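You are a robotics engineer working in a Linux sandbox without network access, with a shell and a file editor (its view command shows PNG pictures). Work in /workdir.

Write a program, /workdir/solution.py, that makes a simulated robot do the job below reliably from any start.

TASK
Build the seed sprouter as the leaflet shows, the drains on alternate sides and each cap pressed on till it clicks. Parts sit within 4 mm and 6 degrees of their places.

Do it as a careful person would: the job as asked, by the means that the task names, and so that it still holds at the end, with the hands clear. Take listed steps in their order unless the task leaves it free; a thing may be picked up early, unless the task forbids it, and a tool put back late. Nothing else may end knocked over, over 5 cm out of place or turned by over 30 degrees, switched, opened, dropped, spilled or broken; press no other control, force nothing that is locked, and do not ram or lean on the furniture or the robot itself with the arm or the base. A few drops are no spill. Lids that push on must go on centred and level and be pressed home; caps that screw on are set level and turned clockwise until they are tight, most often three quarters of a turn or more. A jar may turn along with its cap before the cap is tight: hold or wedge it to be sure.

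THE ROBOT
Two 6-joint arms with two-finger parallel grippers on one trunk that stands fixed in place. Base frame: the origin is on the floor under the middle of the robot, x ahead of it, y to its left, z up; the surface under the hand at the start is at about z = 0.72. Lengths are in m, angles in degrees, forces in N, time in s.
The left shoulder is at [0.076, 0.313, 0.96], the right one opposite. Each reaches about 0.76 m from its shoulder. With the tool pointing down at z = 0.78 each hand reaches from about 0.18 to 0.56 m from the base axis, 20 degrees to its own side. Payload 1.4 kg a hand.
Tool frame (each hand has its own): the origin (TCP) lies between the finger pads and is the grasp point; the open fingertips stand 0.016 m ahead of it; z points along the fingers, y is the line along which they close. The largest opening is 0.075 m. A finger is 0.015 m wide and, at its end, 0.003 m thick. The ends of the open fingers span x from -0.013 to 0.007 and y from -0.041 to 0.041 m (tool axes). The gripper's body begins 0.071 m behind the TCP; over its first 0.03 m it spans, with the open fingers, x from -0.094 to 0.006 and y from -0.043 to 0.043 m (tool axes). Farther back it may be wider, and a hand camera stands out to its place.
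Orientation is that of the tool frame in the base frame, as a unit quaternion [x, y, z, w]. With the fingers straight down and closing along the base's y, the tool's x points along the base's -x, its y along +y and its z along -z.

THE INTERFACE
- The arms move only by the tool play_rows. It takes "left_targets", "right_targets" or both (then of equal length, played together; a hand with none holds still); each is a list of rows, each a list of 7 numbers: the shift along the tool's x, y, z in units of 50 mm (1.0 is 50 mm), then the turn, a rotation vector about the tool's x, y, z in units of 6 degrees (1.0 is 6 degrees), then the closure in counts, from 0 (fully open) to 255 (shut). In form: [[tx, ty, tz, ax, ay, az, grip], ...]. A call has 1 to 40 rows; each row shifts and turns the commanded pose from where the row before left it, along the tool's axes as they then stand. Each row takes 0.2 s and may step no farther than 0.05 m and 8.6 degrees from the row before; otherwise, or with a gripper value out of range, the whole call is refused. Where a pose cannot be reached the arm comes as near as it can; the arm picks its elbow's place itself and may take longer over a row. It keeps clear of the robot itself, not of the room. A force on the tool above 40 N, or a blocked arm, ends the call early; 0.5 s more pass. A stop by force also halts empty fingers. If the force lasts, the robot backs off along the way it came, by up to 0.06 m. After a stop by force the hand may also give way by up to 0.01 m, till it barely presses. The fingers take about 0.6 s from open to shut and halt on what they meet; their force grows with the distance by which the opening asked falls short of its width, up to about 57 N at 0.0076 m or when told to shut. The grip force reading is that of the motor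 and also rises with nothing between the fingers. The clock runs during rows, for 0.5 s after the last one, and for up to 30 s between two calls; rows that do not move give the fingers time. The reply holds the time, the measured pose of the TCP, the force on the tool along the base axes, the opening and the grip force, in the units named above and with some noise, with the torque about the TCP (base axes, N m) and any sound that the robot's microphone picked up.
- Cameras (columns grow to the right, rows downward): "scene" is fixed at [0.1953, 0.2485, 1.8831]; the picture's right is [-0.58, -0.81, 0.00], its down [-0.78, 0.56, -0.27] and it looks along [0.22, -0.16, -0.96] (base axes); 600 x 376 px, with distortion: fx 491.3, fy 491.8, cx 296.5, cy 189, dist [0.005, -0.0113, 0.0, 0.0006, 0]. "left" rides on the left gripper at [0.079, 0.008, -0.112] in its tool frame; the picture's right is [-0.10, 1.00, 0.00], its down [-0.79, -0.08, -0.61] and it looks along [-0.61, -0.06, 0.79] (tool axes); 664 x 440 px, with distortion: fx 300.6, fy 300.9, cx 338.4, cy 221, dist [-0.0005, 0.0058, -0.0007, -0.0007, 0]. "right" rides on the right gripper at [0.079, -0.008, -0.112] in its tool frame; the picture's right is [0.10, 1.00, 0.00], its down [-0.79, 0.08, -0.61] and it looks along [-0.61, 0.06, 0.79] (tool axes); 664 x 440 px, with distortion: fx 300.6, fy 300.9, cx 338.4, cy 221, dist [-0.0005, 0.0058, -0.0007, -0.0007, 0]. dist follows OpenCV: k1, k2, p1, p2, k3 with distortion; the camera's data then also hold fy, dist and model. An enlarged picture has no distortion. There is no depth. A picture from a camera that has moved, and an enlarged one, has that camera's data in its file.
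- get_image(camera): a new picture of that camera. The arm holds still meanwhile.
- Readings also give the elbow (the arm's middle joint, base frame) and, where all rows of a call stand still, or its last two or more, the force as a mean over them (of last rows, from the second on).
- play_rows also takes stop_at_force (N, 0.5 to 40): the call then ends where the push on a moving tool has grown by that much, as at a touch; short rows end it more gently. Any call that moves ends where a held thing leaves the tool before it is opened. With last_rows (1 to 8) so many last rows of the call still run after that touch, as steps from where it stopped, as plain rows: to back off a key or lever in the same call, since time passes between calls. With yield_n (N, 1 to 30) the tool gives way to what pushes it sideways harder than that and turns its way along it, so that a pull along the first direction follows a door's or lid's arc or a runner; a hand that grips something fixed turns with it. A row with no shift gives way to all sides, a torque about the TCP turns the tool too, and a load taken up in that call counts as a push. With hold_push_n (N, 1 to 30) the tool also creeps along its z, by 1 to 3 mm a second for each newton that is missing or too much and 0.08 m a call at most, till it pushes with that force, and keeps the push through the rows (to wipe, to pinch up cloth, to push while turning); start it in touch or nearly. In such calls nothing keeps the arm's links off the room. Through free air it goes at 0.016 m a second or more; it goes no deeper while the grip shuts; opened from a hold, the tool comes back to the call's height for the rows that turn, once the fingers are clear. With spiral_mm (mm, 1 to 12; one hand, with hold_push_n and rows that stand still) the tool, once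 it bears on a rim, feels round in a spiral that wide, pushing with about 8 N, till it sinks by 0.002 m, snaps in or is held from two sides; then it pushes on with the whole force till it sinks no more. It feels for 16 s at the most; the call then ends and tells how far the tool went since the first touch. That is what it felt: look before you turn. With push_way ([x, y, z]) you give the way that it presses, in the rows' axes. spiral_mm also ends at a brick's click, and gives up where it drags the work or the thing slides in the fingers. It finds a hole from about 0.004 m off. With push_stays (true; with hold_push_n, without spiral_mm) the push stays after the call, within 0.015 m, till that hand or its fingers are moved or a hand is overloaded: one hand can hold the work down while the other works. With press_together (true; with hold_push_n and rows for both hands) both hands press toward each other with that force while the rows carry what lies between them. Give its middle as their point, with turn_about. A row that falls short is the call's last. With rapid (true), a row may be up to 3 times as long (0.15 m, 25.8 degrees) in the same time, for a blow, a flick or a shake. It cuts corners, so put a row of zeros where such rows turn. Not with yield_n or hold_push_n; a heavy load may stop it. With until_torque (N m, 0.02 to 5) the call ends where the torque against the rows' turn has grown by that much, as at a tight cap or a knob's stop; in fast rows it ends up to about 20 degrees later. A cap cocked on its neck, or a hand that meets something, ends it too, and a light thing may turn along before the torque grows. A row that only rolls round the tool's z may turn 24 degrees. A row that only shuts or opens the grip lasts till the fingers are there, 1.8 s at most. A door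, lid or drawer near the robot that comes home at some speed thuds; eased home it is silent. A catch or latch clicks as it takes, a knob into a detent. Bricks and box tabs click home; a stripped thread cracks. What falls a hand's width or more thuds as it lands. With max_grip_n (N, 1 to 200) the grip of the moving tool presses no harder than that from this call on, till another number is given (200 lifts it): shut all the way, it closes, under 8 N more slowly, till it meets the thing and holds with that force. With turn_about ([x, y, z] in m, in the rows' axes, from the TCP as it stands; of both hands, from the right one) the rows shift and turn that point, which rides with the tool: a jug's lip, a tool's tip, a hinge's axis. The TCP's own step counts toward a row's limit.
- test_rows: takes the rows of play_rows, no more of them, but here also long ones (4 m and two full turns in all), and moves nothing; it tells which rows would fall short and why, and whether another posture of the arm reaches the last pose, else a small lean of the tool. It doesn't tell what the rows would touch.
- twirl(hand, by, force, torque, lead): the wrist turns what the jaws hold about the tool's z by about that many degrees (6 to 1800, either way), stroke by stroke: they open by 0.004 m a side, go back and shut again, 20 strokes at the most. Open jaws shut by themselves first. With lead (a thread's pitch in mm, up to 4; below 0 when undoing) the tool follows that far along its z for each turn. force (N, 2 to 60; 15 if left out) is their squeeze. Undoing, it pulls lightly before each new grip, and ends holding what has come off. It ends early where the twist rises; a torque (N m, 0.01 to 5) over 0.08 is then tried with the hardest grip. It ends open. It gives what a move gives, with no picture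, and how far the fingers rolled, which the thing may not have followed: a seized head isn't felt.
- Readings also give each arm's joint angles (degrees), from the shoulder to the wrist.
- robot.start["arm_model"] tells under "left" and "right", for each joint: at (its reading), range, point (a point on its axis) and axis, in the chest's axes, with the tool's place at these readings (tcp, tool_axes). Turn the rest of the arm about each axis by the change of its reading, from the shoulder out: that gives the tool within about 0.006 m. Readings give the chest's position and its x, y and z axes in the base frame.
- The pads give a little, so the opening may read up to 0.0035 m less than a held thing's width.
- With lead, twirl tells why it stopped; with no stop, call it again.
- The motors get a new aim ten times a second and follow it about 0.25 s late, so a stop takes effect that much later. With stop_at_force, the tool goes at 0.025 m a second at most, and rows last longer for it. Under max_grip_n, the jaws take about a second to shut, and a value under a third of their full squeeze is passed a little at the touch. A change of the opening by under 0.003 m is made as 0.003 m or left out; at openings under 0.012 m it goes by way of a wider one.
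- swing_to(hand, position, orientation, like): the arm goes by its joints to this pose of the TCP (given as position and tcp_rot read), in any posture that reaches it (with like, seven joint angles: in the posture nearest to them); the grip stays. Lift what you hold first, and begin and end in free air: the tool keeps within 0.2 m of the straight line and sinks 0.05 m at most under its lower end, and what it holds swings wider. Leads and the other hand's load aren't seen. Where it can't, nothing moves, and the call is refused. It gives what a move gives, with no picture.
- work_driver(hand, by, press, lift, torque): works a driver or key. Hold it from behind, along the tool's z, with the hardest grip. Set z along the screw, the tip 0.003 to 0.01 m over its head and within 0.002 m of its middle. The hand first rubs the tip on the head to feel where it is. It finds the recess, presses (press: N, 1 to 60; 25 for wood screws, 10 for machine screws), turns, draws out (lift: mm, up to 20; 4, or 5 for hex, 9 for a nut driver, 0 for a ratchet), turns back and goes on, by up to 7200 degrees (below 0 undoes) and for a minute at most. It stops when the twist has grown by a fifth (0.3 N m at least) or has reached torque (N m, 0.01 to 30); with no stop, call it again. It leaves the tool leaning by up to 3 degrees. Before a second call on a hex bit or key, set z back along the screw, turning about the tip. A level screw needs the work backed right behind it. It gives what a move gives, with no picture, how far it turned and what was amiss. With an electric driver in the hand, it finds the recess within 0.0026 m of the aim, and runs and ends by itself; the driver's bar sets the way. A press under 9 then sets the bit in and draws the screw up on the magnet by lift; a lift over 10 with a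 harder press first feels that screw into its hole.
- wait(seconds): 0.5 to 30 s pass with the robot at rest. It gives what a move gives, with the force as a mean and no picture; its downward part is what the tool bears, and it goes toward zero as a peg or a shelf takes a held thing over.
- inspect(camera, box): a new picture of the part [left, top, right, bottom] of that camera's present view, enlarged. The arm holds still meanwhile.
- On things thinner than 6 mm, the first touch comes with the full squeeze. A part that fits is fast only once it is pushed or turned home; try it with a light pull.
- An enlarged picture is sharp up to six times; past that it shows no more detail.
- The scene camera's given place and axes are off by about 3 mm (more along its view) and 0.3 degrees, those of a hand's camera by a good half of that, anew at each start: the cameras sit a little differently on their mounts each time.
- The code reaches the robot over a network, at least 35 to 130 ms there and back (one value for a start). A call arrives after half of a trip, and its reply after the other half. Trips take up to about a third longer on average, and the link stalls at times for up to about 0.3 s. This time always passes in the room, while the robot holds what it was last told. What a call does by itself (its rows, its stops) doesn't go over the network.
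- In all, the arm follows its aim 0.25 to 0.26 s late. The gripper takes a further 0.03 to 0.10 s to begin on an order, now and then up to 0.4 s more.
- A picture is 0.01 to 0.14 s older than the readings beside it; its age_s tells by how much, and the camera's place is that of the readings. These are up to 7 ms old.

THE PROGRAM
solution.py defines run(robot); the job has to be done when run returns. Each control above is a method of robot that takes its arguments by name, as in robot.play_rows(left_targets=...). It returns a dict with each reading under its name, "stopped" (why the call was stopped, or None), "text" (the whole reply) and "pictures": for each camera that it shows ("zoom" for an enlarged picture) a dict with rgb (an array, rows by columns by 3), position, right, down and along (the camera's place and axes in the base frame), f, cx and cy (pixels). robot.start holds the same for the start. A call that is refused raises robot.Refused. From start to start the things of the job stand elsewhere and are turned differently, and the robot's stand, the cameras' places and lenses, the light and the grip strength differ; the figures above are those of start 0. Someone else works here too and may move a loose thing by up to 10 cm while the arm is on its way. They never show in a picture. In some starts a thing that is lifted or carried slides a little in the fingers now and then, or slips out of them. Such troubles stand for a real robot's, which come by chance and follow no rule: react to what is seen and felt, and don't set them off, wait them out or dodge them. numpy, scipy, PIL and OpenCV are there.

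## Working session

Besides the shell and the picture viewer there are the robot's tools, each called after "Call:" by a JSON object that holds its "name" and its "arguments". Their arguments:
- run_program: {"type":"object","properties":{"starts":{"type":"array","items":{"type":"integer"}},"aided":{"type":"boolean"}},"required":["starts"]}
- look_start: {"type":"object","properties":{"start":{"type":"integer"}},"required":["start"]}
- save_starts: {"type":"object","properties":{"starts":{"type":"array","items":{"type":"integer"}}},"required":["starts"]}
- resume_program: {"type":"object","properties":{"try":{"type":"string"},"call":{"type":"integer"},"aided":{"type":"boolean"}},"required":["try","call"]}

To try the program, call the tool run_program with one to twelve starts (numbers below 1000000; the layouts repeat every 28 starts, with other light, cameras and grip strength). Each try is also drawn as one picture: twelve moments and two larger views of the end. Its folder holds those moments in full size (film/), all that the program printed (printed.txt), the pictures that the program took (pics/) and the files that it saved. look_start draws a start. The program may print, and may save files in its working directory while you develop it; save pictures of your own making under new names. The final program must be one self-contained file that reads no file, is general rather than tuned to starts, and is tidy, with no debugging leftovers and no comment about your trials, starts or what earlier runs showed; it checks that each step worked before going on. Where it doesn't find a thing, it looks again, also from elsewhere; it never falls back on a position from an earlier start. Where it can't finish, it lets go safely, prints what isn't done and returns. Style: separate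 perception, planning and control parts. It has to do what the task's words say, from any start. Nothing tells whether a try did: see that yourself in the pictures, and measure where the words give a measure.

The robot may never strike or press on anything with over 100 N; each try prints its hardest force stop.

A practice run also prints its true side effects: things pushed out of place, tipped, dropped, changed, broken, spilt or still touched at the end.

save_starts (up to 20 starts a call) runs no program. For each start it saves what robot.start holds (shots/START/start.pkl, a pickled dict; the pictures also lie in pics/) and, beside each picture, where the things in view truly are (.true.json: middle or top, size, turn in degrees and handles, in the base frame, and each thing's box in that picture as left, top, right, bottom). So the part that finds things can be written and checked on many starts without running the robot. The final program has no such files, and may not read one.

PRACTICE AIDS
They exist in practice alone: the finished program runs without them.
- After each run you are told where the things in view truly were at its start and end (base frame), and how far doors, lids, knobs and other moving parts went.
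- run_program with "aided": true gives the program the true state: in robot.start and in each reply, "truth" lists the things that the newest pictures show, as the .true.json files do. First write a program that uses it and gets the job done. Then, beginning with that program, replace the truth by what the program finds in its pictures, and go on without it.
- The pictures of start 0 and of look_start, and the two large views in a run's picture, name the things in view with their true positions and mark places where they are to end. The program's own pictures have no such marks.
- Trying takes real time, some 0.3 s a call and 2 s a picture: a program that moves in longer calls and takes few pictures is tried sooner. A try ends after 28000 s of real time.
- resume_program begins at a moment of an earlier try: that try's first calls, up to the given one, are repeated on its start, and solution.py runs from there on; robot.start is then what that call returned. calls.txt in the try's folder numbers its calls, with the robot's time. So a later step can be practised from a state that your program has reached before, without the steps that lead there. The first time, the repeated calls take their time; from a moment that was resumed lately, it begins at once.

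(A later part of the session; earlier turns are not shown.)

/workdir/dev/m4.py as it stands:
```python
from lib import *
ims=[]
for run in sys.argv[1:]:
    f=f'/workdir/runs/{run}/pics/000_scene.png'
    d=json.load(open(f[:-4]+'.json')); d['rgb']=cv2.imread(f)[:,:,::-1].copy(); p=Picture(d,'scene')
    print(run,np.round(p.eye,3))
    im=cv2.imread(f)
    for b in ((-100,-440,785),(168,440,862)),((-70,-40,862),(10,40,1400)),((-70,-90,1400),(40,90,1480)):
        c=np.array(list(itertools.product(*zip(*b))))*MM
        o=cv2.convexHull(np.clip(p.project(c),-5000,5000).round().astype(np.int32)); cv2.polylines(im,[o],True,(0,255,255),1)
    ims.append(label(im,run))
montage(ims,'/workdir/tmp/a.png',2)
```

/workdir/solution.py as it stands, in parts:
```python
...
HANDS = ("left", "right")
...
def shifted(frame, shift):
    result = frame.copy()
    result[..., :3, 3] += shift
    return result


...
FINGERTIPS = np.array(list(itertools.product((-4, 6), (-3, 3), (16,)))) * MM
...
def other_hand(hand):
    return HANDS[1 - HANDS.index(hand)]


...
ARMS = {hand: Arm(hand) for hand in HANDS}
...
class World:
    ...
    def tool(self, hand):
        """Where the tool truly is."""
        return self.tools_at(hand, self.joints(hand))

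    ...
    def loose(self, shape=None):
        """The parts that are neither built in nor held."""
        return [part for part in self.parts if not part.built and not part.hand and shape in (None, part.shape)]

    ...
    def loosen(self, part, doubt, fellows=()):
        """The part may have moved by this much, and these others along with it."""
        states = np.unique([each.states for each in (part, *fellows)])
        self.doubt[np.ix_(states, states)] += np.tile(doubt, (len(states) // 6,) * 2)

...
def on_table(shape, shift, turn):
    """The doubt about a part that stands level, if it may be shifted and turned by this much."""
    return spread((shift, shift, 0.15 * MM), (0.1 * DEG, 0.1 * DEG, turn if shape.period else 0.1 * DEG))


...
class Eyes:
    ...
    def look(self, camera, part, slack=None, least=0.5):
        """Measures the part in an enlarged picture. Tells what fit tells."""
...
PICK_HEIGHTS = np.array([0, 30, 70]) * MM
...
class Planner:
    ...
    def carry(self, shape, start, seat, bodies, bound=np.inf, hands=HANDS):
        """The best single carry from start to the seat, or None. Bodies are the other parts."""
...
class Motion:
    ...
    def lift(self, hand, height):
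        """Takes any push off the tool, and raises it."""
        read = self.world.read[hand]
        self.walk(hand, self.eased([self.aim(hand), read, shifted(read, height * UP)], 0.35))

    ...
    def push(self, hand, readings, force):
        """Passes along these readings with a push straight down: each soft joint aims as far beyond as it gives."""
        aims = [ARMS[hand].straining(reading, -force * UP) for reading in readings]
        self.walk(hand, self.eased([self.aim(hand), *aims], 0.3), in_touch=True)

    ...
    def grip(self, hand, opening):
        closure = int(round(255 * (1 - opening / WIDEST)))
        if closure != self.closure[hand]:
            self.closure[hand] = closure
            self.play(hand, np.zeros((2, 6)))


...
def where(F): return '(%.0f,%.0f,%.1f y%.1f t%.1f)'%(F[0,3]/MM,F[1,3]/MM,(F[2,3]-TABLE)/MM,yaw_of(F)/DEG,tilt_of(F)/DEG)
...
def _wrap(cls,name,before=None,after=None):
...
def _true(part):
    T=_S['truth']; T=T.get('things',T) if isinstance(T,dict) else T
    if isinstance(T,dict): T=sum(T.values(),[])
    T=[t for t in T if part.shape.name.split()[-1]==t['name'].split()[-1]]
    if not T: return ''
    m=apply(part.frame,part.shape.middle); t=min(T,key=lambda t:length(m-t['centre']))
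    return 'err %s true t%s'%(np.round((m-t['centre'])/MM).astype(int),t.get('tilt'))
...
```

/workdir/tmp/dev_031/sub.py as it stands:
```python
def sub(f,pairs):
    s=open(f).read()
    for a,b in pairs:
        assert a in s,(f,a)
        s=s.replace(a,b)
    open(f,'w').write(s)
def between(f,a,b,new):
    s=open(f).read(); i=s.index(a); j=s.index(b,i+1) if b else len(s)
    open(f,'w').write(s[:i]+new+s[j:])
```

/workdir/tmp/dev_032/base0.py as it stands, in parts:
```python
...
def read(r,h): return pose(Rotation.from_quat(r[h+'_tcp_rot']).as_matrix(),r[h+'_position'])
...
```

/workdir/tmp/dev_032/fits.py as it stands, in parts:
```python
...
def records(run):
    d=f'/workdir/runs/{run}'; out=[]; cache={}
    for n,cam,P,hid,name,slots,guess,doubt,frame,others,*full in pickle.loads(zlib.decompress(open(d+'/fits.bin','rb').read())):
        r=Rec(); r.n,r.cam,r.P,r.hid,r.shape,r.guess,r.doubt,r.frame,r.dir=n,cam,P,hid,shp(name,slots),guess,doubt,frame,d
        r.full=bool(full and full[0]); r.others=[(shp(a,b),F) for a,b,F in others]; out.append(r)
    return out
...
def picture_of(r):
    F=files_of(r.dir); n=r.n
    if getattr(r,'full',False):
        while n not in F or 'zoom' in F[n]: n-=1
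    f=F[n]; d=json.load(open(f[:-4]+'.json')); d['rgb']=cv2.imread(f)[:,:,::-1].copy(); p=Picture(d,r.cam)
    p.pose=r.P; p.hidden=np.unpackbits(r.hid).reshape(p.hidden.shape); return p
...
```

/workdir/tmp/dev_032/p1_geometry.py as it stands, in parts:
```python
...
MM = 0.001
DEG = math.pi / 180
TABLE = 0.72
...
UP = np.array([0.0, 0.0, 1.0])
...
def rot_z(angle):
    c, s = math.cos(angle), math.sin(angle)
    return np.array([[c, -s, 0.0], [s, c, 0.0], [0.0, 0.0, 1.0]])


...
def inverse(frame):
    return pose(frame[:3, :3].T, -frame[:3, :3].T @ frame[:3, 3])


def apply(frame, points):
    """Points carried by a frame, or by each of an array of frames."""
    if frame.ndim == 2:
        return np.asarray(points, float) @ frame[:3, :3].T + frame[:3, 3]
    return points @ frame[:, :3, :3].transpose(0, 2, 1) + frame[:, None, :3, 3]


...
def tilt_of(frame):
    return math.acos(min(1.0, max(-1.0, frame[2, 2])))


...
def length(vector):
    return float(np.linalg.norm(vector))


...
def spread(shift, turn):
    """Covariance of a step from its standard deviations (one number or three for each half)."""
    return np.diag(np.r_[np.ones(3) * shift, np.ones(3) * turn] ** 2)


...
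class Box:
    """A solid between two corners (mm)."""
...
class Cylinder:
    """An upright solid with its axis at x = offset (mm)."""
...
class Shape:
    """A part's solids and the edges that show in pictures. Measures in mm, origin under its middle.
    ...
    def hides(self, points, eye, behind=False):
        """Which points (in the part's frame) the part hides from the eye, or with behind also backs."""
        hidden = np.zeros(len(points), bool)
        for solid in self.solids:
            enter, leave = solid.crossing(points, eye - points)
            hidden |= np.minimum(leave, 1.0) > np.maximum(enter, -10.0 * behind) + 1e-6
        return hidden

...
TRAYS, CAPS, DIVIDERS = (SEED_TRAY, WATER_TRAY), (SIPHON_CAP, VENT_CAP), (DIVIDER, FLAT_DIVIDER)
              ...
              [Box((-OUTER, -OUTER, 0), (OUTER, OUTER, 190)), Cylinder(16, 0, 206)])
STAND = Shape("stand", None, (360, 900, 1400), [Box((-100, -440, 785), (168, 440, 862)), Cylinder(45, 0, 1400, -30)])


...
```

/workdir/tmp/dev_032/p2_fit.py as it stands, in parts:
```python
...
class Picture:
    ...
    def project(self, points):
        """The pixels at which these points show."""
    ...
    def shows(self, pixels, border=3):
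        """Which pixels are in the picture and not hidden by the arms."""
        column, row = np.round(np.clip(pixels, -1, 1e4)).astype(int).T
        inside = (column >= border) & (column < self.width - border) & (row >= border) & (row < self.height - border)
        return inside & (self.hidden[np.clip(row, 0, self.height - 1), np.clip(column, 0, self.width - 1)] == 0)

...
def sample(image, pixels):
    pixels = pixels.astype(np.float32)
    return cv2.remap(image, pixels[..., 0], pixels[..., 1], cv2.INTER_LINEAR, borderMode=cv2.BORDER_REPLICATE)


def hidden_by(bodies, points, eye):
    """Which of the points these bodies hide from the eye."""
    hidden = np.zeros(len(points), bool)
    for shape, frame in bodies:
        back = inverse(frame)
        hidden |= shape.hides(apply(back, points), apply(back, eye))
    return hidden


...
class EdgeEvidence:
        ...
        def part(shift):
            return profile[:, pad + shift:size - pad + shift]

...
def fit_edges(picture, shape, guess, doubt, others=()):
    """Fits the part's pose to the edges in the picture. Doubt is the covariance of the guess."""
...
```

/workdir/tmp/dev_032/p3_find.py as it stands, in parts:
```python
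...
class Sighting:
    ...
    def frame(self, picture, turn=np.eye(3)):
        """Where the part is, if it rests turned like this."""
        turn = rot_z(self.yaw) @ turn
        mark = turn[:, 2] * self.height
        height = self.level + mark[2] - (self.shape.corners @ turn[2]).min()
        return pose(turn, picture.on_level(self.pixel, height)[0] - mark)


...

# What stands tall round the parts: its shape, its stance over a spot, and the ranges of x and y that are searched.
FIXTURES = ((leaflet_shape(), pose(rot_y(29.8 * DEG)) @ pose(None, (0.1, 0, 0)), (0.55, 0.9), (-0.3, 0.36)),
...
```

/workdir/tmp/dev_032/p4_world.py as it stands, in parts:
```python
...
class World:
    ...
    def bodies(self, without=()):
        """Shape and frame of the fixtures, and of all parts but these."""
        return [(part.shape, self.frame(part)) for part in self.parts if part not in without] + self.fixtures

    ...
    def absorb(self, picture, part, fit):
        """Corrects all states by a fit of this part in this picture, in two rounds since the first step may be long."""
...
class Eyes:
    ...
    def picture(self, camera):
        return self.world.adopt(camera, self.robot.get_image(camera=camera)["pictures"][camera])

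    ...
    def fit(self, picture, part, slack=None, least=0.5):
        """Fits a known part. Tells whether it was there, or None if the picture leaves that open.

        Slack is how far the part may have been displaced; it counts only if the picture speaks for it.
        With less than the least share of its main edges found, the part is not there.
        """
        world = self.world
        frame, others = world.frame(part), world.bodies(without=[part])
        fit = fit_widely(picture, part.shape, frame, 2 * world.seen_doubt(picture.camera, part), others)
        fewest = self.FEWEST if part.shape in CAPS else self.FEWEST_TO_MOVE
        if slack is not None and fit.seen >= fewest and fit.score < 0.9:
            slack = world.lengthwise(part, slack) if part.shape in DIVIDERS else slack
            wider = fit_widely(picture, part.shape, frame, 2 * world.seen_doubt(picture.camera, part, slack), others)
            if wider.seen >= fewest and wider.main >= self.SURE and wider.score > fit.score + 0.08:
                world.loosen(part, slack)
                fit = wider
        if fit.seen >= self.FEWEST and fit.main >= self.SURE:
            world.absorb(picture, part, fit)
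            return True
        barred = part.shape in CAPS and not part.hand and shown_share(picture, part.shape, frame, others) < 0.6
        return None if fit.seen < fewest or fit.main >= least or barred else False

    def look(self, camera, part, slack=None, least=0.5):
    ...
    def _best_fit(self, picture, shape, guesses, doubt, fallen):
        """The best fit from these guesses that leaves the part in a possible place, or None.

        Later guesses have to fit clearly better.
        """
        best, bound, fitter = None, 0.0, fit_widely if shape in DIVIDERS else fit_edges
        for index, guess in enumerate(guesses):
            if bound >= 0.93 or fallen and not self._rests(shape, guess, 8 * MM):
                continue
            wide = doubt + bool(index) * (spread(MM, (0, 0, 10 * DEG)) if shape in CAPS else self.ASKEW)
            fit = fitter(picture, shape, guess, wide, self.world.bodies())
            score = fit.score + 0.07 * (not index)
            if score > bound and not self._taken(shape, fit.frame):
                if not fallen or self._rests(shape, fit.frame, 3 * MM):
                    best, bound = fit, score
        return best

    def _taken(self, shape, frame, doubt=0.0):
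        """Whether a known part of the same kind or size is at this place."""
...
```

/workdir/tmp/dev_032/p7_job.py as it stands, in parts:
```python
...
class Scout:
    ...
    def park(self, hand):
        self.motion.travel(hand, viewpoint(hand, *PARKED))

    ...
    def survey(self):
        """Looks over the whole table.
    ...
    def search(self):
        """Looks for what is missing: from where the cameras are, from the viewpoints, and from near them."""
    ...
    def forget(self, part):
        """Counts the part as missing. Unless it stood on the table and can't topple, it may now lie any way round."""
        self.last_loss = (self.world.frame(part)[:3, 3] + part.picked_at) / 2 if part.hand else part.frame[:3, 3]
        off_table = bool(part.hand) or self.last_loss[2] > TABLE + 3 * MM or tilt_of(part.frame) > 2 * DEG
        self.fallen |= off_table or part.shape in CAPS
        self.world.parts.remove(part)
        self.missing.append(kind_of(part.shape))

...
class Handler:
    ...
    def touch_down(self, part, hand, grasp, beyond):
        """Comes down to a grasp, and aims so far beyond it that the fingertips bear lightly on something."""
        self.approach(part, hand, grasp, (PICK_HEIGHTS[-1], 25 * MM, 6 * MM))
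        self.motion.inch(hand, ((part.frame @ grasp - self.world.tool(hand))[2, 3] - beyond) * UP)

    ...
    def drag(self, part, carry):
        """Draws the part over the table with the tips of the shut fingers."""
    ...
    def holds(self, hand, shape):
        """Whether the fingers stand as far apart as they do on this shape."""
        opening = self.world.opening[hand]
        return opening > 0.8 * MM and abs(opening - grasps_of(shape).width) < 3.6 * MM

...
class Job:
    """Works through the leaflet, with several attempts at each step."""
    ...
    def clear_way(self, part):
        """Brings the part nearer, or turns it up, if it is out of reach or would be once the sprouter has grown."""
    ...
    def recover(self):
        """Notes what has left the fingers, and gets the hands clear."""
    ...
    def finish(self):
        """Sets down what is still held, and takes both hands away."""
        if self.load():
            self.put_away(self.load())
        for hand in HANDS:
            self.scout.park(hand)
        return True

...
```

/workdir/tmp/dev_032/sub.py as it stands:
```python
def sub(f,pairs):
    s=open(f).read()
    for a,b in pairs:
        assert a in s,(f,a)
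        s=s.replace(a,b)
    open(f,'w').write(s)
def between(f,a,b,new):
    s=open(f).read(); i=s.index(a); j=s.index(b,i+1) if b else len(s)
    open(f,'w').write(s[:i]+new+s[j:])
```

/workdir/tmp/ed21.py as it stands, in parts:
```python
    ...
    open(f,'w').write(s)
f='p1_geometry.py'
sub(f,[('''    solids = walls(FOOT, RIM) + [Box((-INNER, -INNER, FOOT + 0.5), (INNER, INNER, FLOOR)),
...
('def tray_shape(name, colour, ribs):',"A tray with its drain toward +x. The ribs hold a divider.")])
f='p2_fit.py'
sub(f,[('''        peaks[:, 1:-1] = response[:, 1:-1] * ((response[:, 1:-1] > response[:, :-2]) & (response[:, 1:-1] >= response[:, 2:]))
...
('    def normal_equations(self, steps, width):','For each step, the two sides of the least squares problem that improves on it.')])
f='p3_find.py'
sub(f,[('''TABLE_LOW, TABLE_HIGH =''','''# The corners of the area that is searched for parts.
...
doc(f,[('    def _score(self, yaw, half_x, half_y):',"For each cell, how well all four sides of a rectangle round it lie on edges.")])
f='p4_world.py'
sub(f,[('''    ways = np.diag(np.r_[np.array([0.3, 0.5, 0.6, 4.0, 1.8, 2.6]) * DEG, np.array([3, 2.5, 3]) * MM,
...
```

View /workdir/tmp/a.png

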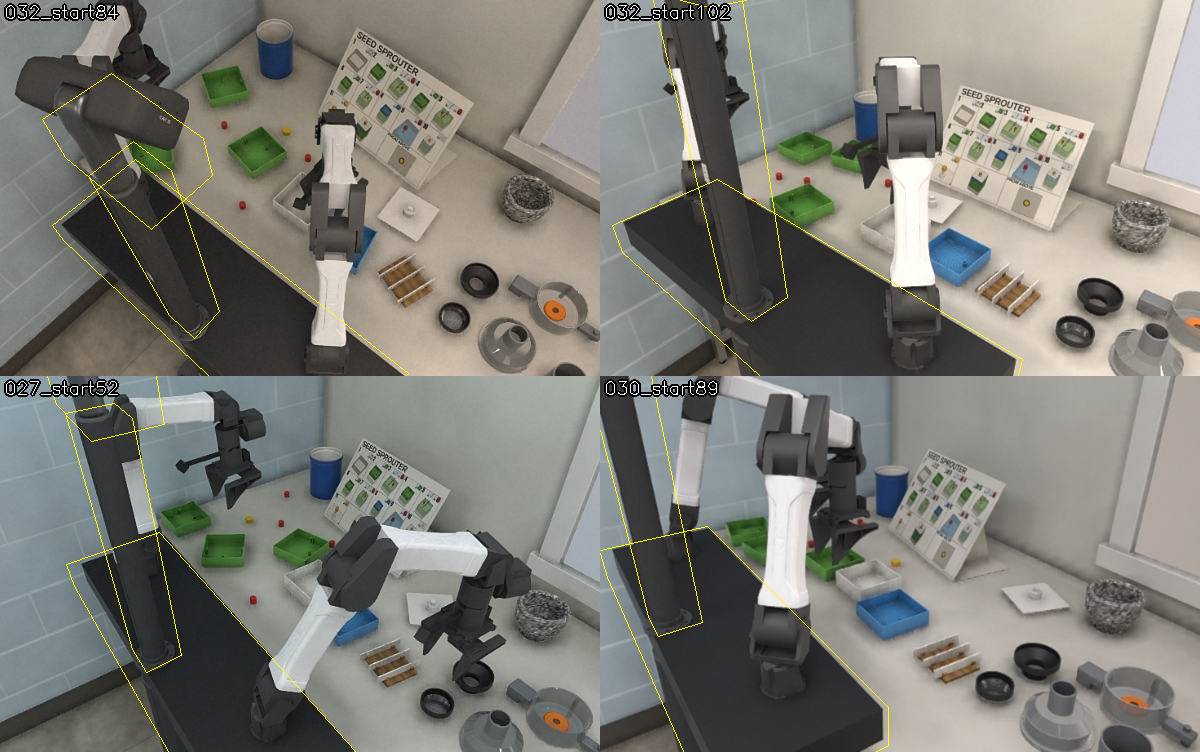

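```bash
cd /workdir/dev; cat > ../tmp/ed22.py <<'EOF'
from sub import *
sub('p1_geometry.py',[
('''STAND = Shape("stand", None, (360, 900, 1400), [Box((-100, -440, 785), (168, 440, 862)), Cylinder(45, 0, 1400, -30)])
''','''# The robot's own stand: its beam, its mast and the head on that.
STAND = Shape("stand", None, (360, 900, 1610), [Box((-100, -440, 785), (168, 440, 862)), Cylinder(45, 0, 1550, -30),
                                                Box((-70, -115, 1530), (0, 115, 1610))])
''')])
sub('p2_fit.py',[
('''    """Which of the points these bodies hide from the eye."""
    hidden = np.zeros(len(points), bool)
''','''    """Which of the points these bodies, or the robot's stand, hide from the eye."""
    hidden = STAND.hides(points, eye)
''')])
sub('p3_find.py',[
('''# What stands tall round the parts:''','''def wrong_end(picture, shape, frame, others):
    """Whether a cap shows its other end than it would at this frame. The top is plain, and the bore is dark."""
    eye = apply(inverse(frame), picture.eye)
    z = float(np.clip(eye[2], 0, shape.size[2]))
    if shape not in CAPS or abs(eye[2] - z) < 0.25 * length(eye):
        return False
    ring = np.array([rot_z(angle * DEG)[:, 0] for angle in range(0, 360, 20)]) * shape.size[0] / 2
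    points = apply(frame, np.vstack([0.25 * ring, 0.75 * ring]) + z * UP)
    pixels = picture.project(points)
    shown = (picture.shows(pixels) & ~hidden_by(others, points, picture.eye)).reshape(2, -1).all(0)
    if shown.mean() < 0.6:
        return False
    middle, rim = np.median(sample(picture.tones, pixels[None])[0].sum(1).reshape(2, -1)[:, shown], axis=1)
    return middle < 0.8 * rim if z else middle > 0.9 * rim


# What stands tall round the parts:''')])
sub('p4_world.py',[
('''        if fit.seen >= self.FEWEST and fit.main >= self.SURE:
            world.absorb(picture, part, fit)
            return True
''','''        if fit.seen >= self.FEWEST and fit.main >= self.SURE:
            if not part.hand and wrong_end(picture, part.shape, fit.frame, others):
                return False
            world.absorb(picture, part, fit)
            return True
'''),
('''        best, bound, fitter = None, 0.0, fit_widely if shape in DIVIDERS else fit_edges
''','''        best, bound, fitter, others = None, 0.0, fit_widely if shape in DIVIDERS else fit_edges, self.world.bodies()
'''),
('''            fit = fitter(picture, shape, guess, wide, self.world.bodies())
            score = fit.score + 0.07 * (not index)
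            if score > bound and not self._taken(shape, fit.frame):
''','''            fit = fitter(picture, shape, guess, wide, others)
            score = fit.score + 0.07 * (not index)
            if score > bound and not self._taken(shape, fit.frame) and not wrong_end(picture, shape, fit.frame, others):
''')])
EOF
PYTHONPATH=. python3 ../tmp/ed22.py; sed -i 's/((-70,-40,862),(10,40,1400)),((-70,-90,1400),(40,90,1480))/((-70,-40,862),(10,40,1550)),((-70,-115,1530),(0,115,1610))/' m4.py; python3 m4.py 032_start84 027_start52
cat > m5.py <<'EOF'
from lib import *
# replays wrong_end and the choice among guesses on recorded cap fits
import collections
cnt=collections.Counter()
for run in sys.argv[1:]:
    R=records(run); groups=collections.defaultdict(list)
    for r in R:
        if r.shape in CAPS and not r.full and r.frame[2,3]<TABLE+25*MM: groups[r.n].append(r)
    for n,G in groups.items():
        p=picture_of(G[0]); res=[]
        for i,r in enumerate(G):
            f=fit_edges(p,r.shape,r.frame,spread(0.3*MM,0.3*DEG),r.others)
            res.append((f.score+0.07*(i==0),f.main,tilt_of(f.frame)/DEG,wrong_end(p,r.shape,f.frame,r.others),i))
        old=max(res); ok=[x for x in res if not x[3]]; new=max(ok) if ok else None
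        cnt['all']+=1
        if new!=old and old[1]>0.6: print(run,n,G[0].cam,G[0].shape.name,'old',np.round(old[:3],2),'new',new and np.round(new[:3],2))
print(cnt)
EOF
(python3 m5.py $(cd ../runs; ls -d 032_* 028_* 026_* 031_*) > ../tmp/m5a.txt &  python3 m5.py $(cd ../runs; ls -d 030_* 020_* 021_start0 021_start4 027_start52) > ../tmp/m5b.txt; wait) 2>&1 | tail; cat ../tmp/m5a.txt ../tmp/m5b.txt
```

```text
032_start84 [-0.197 -0.438  1.968]
027_start52 [-0.226 -0.807  1.701]
032_start102 319 left siphon cap old [  0.66   0.77 177.41] new None
032_start102 321 left siphon cap old [  0.7    0.8  177.38] new None
032_start102 323 left siphon cap old [  0.71   0.84 177.35] new None
032_start108 210 left siphon cap old [0.84 0.77 0.26] new [  0.8    0.93 179.55]
032_start108 261 left siphon cap old [0.83 0.76 0.32] new None
032_start108 263 left siphon cap old [0.85 0.78 0.23] new None
032_start108 265 left siphon cap old [0.87 0.8  0.24] new None
032_start108 271 left siphon cap old [0.81 0.74 0.07] new [  0.78   0.93 179.63]
032_start108 367 left siphon cap old [0.82 0.75 0.12] new None
032_start108 628 left siphon cap old [0.83 0.76 0.17] new None
032_start108 631 left siphon cap old [0.87 0.8  0.11] new None
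032_start108 870 left siphon cap old [0.8  0.73 0.31] new None
032_start108 873 left siphon cap old [0.8  0.73 0.14] new None
032_start108 875 left siphon cap old [0.84 0.77 0.14] new None
032_start108 877 left siphon cap old [0.86 0.79 0.15] new None
032_start108 1197 left siphon cap old [0.83 0.76 0.1 ] new None
032_start108 1200 left siphon cap old [0.81 0.74 0.66] new None
032_start108 1202 left siphon cap old [0.84 0.77 0.1 ] new None
032_start108 1204 left siphon cap old [0.83 0.76 0.15] new None
032_start108 1507 left siphon cap old [0.81 0.74 0.51] new None
Counter({'all': 627})
020_start3 349 right siphon cap old [ 0.64  0.64 89.8 ] new [ 0.61  0.64 89.53]
Counter({'all': 698})
```

View /workdir/tmp/a.png

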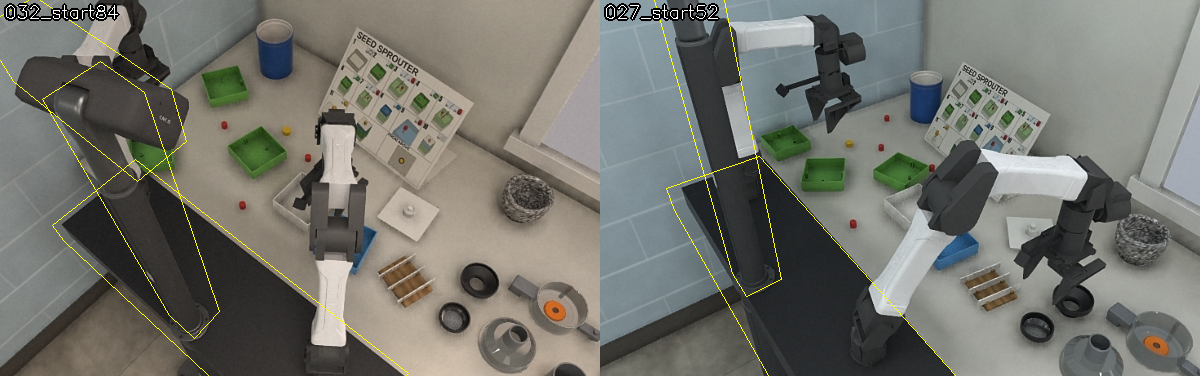

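```bash
cd /workdir/dev; cat > ../tmp/ed23.py <<'EOF'
from sub import *
between('p7_job.py','    def drag(self, part, carry):','    def holds(','''    def drag(self, part, carry):
        """Draws the part over the table with the tips of the shut fingers.

        A cap is watched from stroke to stroke, since tips that slide to its near edge would tip it over.
        """
        world, motion, hand = self.world, self.motion, carry.hand
        self.scout.park(other_hand(hand))
        motion.grip(hand, 0.0)
        self.touch_down(part, hand, carry.grasp, 3.5 * MM)
        start, way = world.read[hand], 1.1 * (carry.seat.frame - part.frame)[:3, 3]
        motion.push(hand, [start], 3.0)
        hold = (part.frame - world.tool(hand))[:3, 3]
        strokes = math.ceil(length(way) / (5 * MM)) if part.shape in CAPS else 1
        for stroke in range(strokes):
            before = world.tool(hand)
            shares = (stroke + np.linspace(0, 1, 6)) / strokes
            motion.push(hand, [shifted(start, share * way) for share in shares], 3.0)
            part.frame = shifted(part.frame, 0.5 * (world.tool(hand) - before)[:3, 3] * (1, 1, 0))
            world.loosen(part, on_table(part.shape, 3 * MM, 5 * DEG))
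            if strokes == 1 or self.eyes.look(hand, part) is False \\
                    or length((part.frame - world.tool(hand))[:2, 3] - hold[:2]) > 5 * MM:
                break
        motion.lift(hand, PICK_HEIGHTS[-1])
        self.scout.forget(part)

''')
EOF
PYTHONPATH=. python3 ../tmp/ed23.py
cat > x_drag2.py <<'EOF'
def _xrun(self):
    w=self.world
    self.scout.survey()
    for n in range(6):
        self.scout.search(); d=self.drags
        for part in w.loose():
            if part in w.parts and part.shape in CAPS:
                try: self.clear_way(part)
                except Mishap as e: self.recover()
        if d==self.drags: break
    self.finish()
Job.run=_xrun
def _lk(e,r,cam,p,*a,**k):
    if p.shape not in CAPS or p.hand: return '  look'
    t=e.world.tool(cam) if cam in HANDS else np.eye(4)
    tip=apply(t,FINGERTIPS); tip=tip[tip[:,2]<tip[:,2].min()+1.5*MM].mean(0)
    b=math.atan2(*(p.frame[:3,3]-ARMS['left'].base)[1::-1])
    return '  LOOK %s %s tip-cap %s lean %.1f %s'%(r,where(p.frame),np.round(rot_z(-b)@(tip-p.frame[:3,3])/MM,1),math.acos(-t[2,2])/DEG,_true(p))
_wrap(Eyes,'look',after=_lk)
EOF
cd ..; cat build.sh; ./build.sh dev/x_drag2.py; python3 -c "
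import ast;ast.parse(open('/workdir/solution.py').read());exec(open('/workdir/solution.py').read().split('# ---- dev tracing')[0]);print('ok')"; tail -22 solution.py | head -5; grep -n "dev tracing\|^def _xrun" solution.py
```

```text
#!/bin/bash
# build.sh [final|extra.py]
cd /workdir/dev
python3 - "$@" <<'P'
import glob,sys
s='\n\n\n'.join(open(f).read().strip('\n') for f in sorted(glob.glob('p[0-9]*_*.py')))+'\n'
if sys.argv[1:]!=['final']:
    for f in sys.argv[1:]: s+='\n\n'+open(f).read()
    s+=open('trace.py').read()
open('/workdir/solution.py','w').write(s); compile(s,'solution.py','exec'); print(len(s.split('\n')),'lines')
P
ok
    T=_S['truth']; T=T.get('things',T) if isinstance(T,dict) else T
    if isinstance(T,dict): T=sum(T.values(),[])
    for t in T:
        if t['name']=='white drip dish': _S['dish']=t
    return 'base %s dish %s'%(_true(b),_true(j.world.dish()))
2715:# ---- dev tracing ----Traceback (most recent call last):
  File "<stdin>", line 4, in <module>
FileNotFoundError: [Errno 2] No such file or directory: 'dev/x_drag2.py'
```

```bash
cd /workdir/dev; python3 - <<'EOF'
s=open('x_drag2.py').read()
s=s.replace("_wrap(Eyes,'look',after=_lk)\n","").replace("    w=self.world\n    self.scout.survey()\n","    w=self.world\n    self.scout.survey()\n    _wrap(Eyes,'look',after=_lk)\n")
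open('x_drag2.py','w').write(s)
EOF
cd ..; ./build.sh x_drag2.py && mkdir -p tmp/t && cd tmp/t && python3 -c "
exec(open('/workdir/solution.py').read());print('ok')"; grep -n "dev tracing\|^def _xrun\|def wrong_end\|strokes = " /workdir/solution.py
```

```text
2856 lines
ok
986:def wrong_end(picture, shape, frame, others):
2372:        strokes = math.ceil(length(way) / (5 * MM)) if part.shape in CAPS else 1
2747:def _xrun(self):
2768:# ---- dev tracing ----
```

Call:
{"name": "run_program", "arguments": {"starts": [136,164,192,127], "aided": true}}

```text
start 136: the program ran to its end; ended at 107 s after 120 calls; force stops 0; side effects: none; picture: runs/033_start136/film.png
truly, at the start (base frame, m): green seed tray middle [0.544, 0.267, 0.741], turned -73.0 degrees; white tray divider middle [0.457, -0.2, 0.739], turned -99.0 degrees; green seed tray middle [0.337, 0.403, 0.741], turned -125.0 degrees; white tray divider middle [0.451, -0.24, 0.739], turned -99.0 degrees; green seed tray middle [0.317, 0.647, 0.741], turned 0.0 degrees; white tray divider middle [0.446, -0.279, 0.739], turned -99.0 degrees; blue water tray middle [0.452, -0.064, 0.741], turned 85.0 degrees; sprouter lid middle [0.683, -0.166, 0.74], turned -130.0 degrees; red siphon cap middle [0.714, 0.6, 0.73], turned 91.0 degrees; red siphon cap middle [0.583, 0.444, 0.73], turned -30.0 degrees; red siphon cap middle [0.296, 0.158, 0.73], turned 8.0 degrees; yellow vent cap middle [0.507, 0.533, 0.728], turned -116.0 degrees; white drip dish middle [0.472, 0.1, 0.743], turned -90.0 degrees; divider holder middle [0.451, -0.24, 0.728], turned -99.0 degrees; froth sieve middle [0.447, -0.4, 0.734], turned -90.0 degrees
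truly, at the end (base frame, m): green seed tray middle [0.544, 0.267, 0.741], turned -73.0 degrees; white tray divider middle [0.457, -0.2, 0.739], turned -99.0 degrees; green seed tray middle [0.337, 0.403, 0.741], turned -125.0 degrees; white tray divider middle [0.451, -0.24, 0.739], turned -99.0 degrees; green seed tray middle [0.317, 0.647, 0.741], turned 0.0 degrees; white tray divider middle [0.446, -0.279, 0.739], turned -99.0 degrees; blue water tray middle [0.452, -0.064, 0.741], turned 85.0 degrees; sprouter lid middle [0.683, -0.166, 0.74], turned -130.0 degrees; red siphon cap middle [0.651, 0.565, 0.73], turned 93.0 degrees; red siphon cap middle [0.583, 0.444, 0.73], turned -30.0 degrees; red siphon cap middle [0.651, 0.244, 0.73], turned -88.0 degrees; red siphon cap middle [0.296, 0.158, 0.73], turned 8.0 degrees; froth sieve middle [0.447, -0.4, 0.734], turned -90.0 degrees; divider holder middle [0.451, -0.24, 0.728], turned -99.0 degrees; juicer lid middle [0.472, -0.532, 0.768], turned 90.0 degrees; feed hopper middle [0.567, -0.4, 0.741], turned -90.0 degrees

start 164: the program ran to its end; ended at 111 s after 119 calls; force stops 0; side effects: none; picture: runs/033_start164/film.png
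truly, at the start (base frame, m): green seed tray middle [0.544, 0.267, 0.741], turned -74.0 degrees; white tray divider middle [0.457, -0.2, 0.739], turned -99.0 degrees; green seed tray middle [0.338, 0.403, 0.741], turned -125.0 degrees; white tray divider middle [0.451, -0.24, 0.739], turned -99.0 degrees; green seed tray middle [0.317, 0.647, 0.741], turned 0.0 degrees; white tray divider middle [0.445, -0.279, 0.739], turned -99.0 degrees; blue water tray middle [0.452, -0.065, 0.741], turned 85.0 degrees; sprouter lid middle [0.683, -0.166, 0.74], turned -130.0 degrees; red siphon cap middle [0.714, 0.6, 0.73], turned 91.0 degrees; red siphon cap middle [0.584, 0.444, 0.73], turned -30.0 degrees; red siphon cap middle [0.651, 0.243, 0.73], turned -88.0 degrees; red siphon cap middle [0.296, 0.158, 0.73], turned 8.0 degrees; yellow vent cap middle [0.508, 0.533, 0.728], turned -116.0 degrees; froth sieve middle [0.447, -0.4, 0.734], turned -90.0 degrees; juicer lid middle [0.472, -0.532, 0.768], turned 90.0 degrees; feed hopper middle [0.567, -0.4, 0.741], turned -90.0 degrees
truly, at the end (base frame, m): green seed tray middle [0.544, 0.267, 0.741], turned -74.0 degrees; white tray divider middle [0.457, -0.2, 0.739], turned -99.0 degrees; green seed tray middle [0.338, 0.403, 0.741], turned -125.0 degrees; white tray divider middle [0.451, -0.24, 0.739], turned -99.0 degrees; green seed tray middle [0.317, 0.647, 0.741], turned 0.0 degrees; white tray divider middle [0.445, -0.279, 0.739], turned -99.0 degrees; blue water tray middle [0.452, -0.065, 0.741], turned 85.0 degrees; sprouter lid middle [0.683, -0.166, 0.74], turned -130.0 degrees; red siphon cap middle [0.652, 0.582, 0.73], turned 93.0 degrees; red siphon cap middle [0.584, 0.444, 0.73], turned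 -30.0 degrees; red siphon cap middle [0.651, 0.243, 0.73], turned -88.0 degrees; red siphon cap middle [0.296, 0.158, 0.73], turned 8.0 degrees; yellow vent cap middle [0.508, 0.533, 0.728], turned -116.0 degrees; froth sieve middle [0.447, -0.4, 0.734], turned -90.0 degrees; divider holder middle [0.451, -0.24, 0.728], turned -99.0 degrees; juicer lid middle [0.472, -0.532, 0.768], turned 90.0 degrees

start 192: the program ran to its end; ended at 87 s after 101 calls; force stops 0; side effects: none; picture: runs/033_start192/film.png
truly, at the start (base frame, m): green seed tray middle [0.544, 0.267, 0.741], turned -73.0 degrees; white tray divider middle [0.457, -0.2, 0.739], turned -99.0 degrees; green seed tray middle [0.337, 0.403, 0.741], turned -125.0 degrees; white tray divider middle [0.451, -0.24, 0.739], turned -99.0 degrees; green seed tray middle [0.317, 0.647, 0.741], turned 0.0 degrees; white tray divider middle [0.446, -0.279, 0.739], turned -99.0 degrees; blue water tray middle [0.452, -0.064, 0.741], turned 85.0 degrees; sprouter lid middle [0.683, -0.166, 0.74], turned -130.0 degrees; red siphon cap middle [0.714, 0.6, 0.73], turned 91.0 degrees; red siphon cap middle [0.583, 0.444, 0.73], turned -30.0 degrees; red siphon cap middle [0.651, 0.244, 0.73], turned -88.0 degrees; red siphon cap middle [0.296, 0.158, 0.73], turned 8.0 degrees; yellow vent cap middle [0.507, 0.533, 0.728], turned -116.0 degrees; froth sieve middle [0.447, -0.4, 0.734], turned -90.0 degrees; juicer lid middle [0.472, -0.532, 0.768], turned 90.0 degrees; feed hopper middle [0.567, -0.4, 0.741], turned -90.0 degrees
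truly, at the end (base frame, m): green seed tray middle [0.544, 0.267, 0.741], turned -73.0 degrees; white tray divider middle [0.457, -0.2, 0.739], turned -99.0 degrees; green seed tray middle [0.337, 0.403, 0.741], turned -125.0 degrees; white tray divider middle [0.451, -0.24, 0.739], turned -99.0 degrees; green seed tray middle [0.317, 0.647, 0.741], turned 0.0 degrees; white tray divider middle [0.446, -0.279, 0.739], turned -99.0 degrees; blue water tray middle [0.452, -0.064, 0.741], turned 85.0 degrees; sprouter lid middle [0.683, -0.166, 0.74], turned -130.0 degrees; red siphon cap middle [0.681, 0.584, 0.73], turned 92.0 degrees; red siphon cap middle [0.583, 0.444, 0.73], turned -30.0 degrees; red siphon cap middle [0.651, 0.244, 0.73], turned -88.0 degrees; red siphon cap middle [0.296, 0.158, 0.73], turned 8.0 degrees; yellow vent cap middle [0.507, 0.533, 0.728], turned -116.0 degrees; froth sieve middle [0.447, -0.4, 0.734], turned -90.0 degrees; divider holder middle [0.451, -0.24, 0.728], turned -99.0 degrees; juicer lid middle [0.472, -0.532, 0.768], turned 90.0 degrees

start 127: the program ran to its end; ended at 100 s after 118 calls; force stops 0; side effects: none; picture: runs/033_start127/film.png
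truly, at the start (base frame, m): green seed tray middle [0.436, 0.218, 0.741], turned -100.0 degrees; white tray divider middle [0.383, -0.278, 0.739], turned -60.0 degrees; green seed tray middle [0.472, 0.38, 0.741], turned -95.0 degrees; white tray divider middle [0.403, -0.313, 0.739], turned -60.0 degrees; green seed tray middle [0.492, 0.546, 0.741], turned -178.0 degrees; white tray divider middle [0.423, -0.347, 0.739], turned -60.0 degrees; blue water tray middle [0.365, -0.124, 0.741], turned 178.0 degrees; sprouter lid middle [0.677, -0.276, 0.74], turned -81.0 degrees; red siphon cap middle [0.663, 0.26, 0.73], turned 73.0 degrees; red siphon cap middle [0.654, 0.302, 0.73], turned 8.0 degrees; red siphon cap middle [0.69, 0.173, 0.73], turned 18.0 degrees; red siphon cap middle [0.73, 0.544, 0.73], turned 114.0 degrees; yellow vent cap middle [0.586, 0.315, 0.728], turned 17.0 degrees; white drip dish middle [0.472, 0.05, 0.743], turned -90.0 degrees; divider holder middle [0.403, -0.313, 0.728], turned -60.0 degrees
truly, at the end (base frame, m): green seed tray middle [0.436, 0.218, 0.741], turned -100.0 degrees; white tray divider middle [0.383, -0.278, 0.739], turned -60.0 degrees; green seed tray middle [0.472, 0.38, 0.741], turned -95.0 degrees; white tray divider middle [0.403, -0.313, 0.739], turned -60.0 degrees; green seed tray middle [0.492, 0.546, 0.741], turned -178.0 degrees; white tray divider middle [0.423, -0.347, 0.739], turned -60.0 degrees; blue water tray middle [0.365, -0.124, 0.741], turned 178.0 degrees; sprouter lid middle [0.677, -0.276, 0.74], turned -81.0 degrees; red siphon cap middle [0.663, 0.26, 0.73], turned 73.0 degrees; red siphon cap middle [0.654, 0.302, 0.73], turned 8.0 degrees; red siphon cap middle [0.69, 0.173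, 0.73], turned 18.0 degrees; red siphon cap middle [0.7, 0.522, 0.73], turned 114.0 degrees; yellow vent cap middle [0.586, 0.315, 0.728], turned 17.0 degrees; divider holder middle [0.403, -0.313, 0.728], turned -60.0 degrees; froth sieve middle [0.447, -0.45, 0.734], turned -90.0 degrees; juicer lid middle [0.472, -0.582, 0.768], turned 90.0 degrees
```

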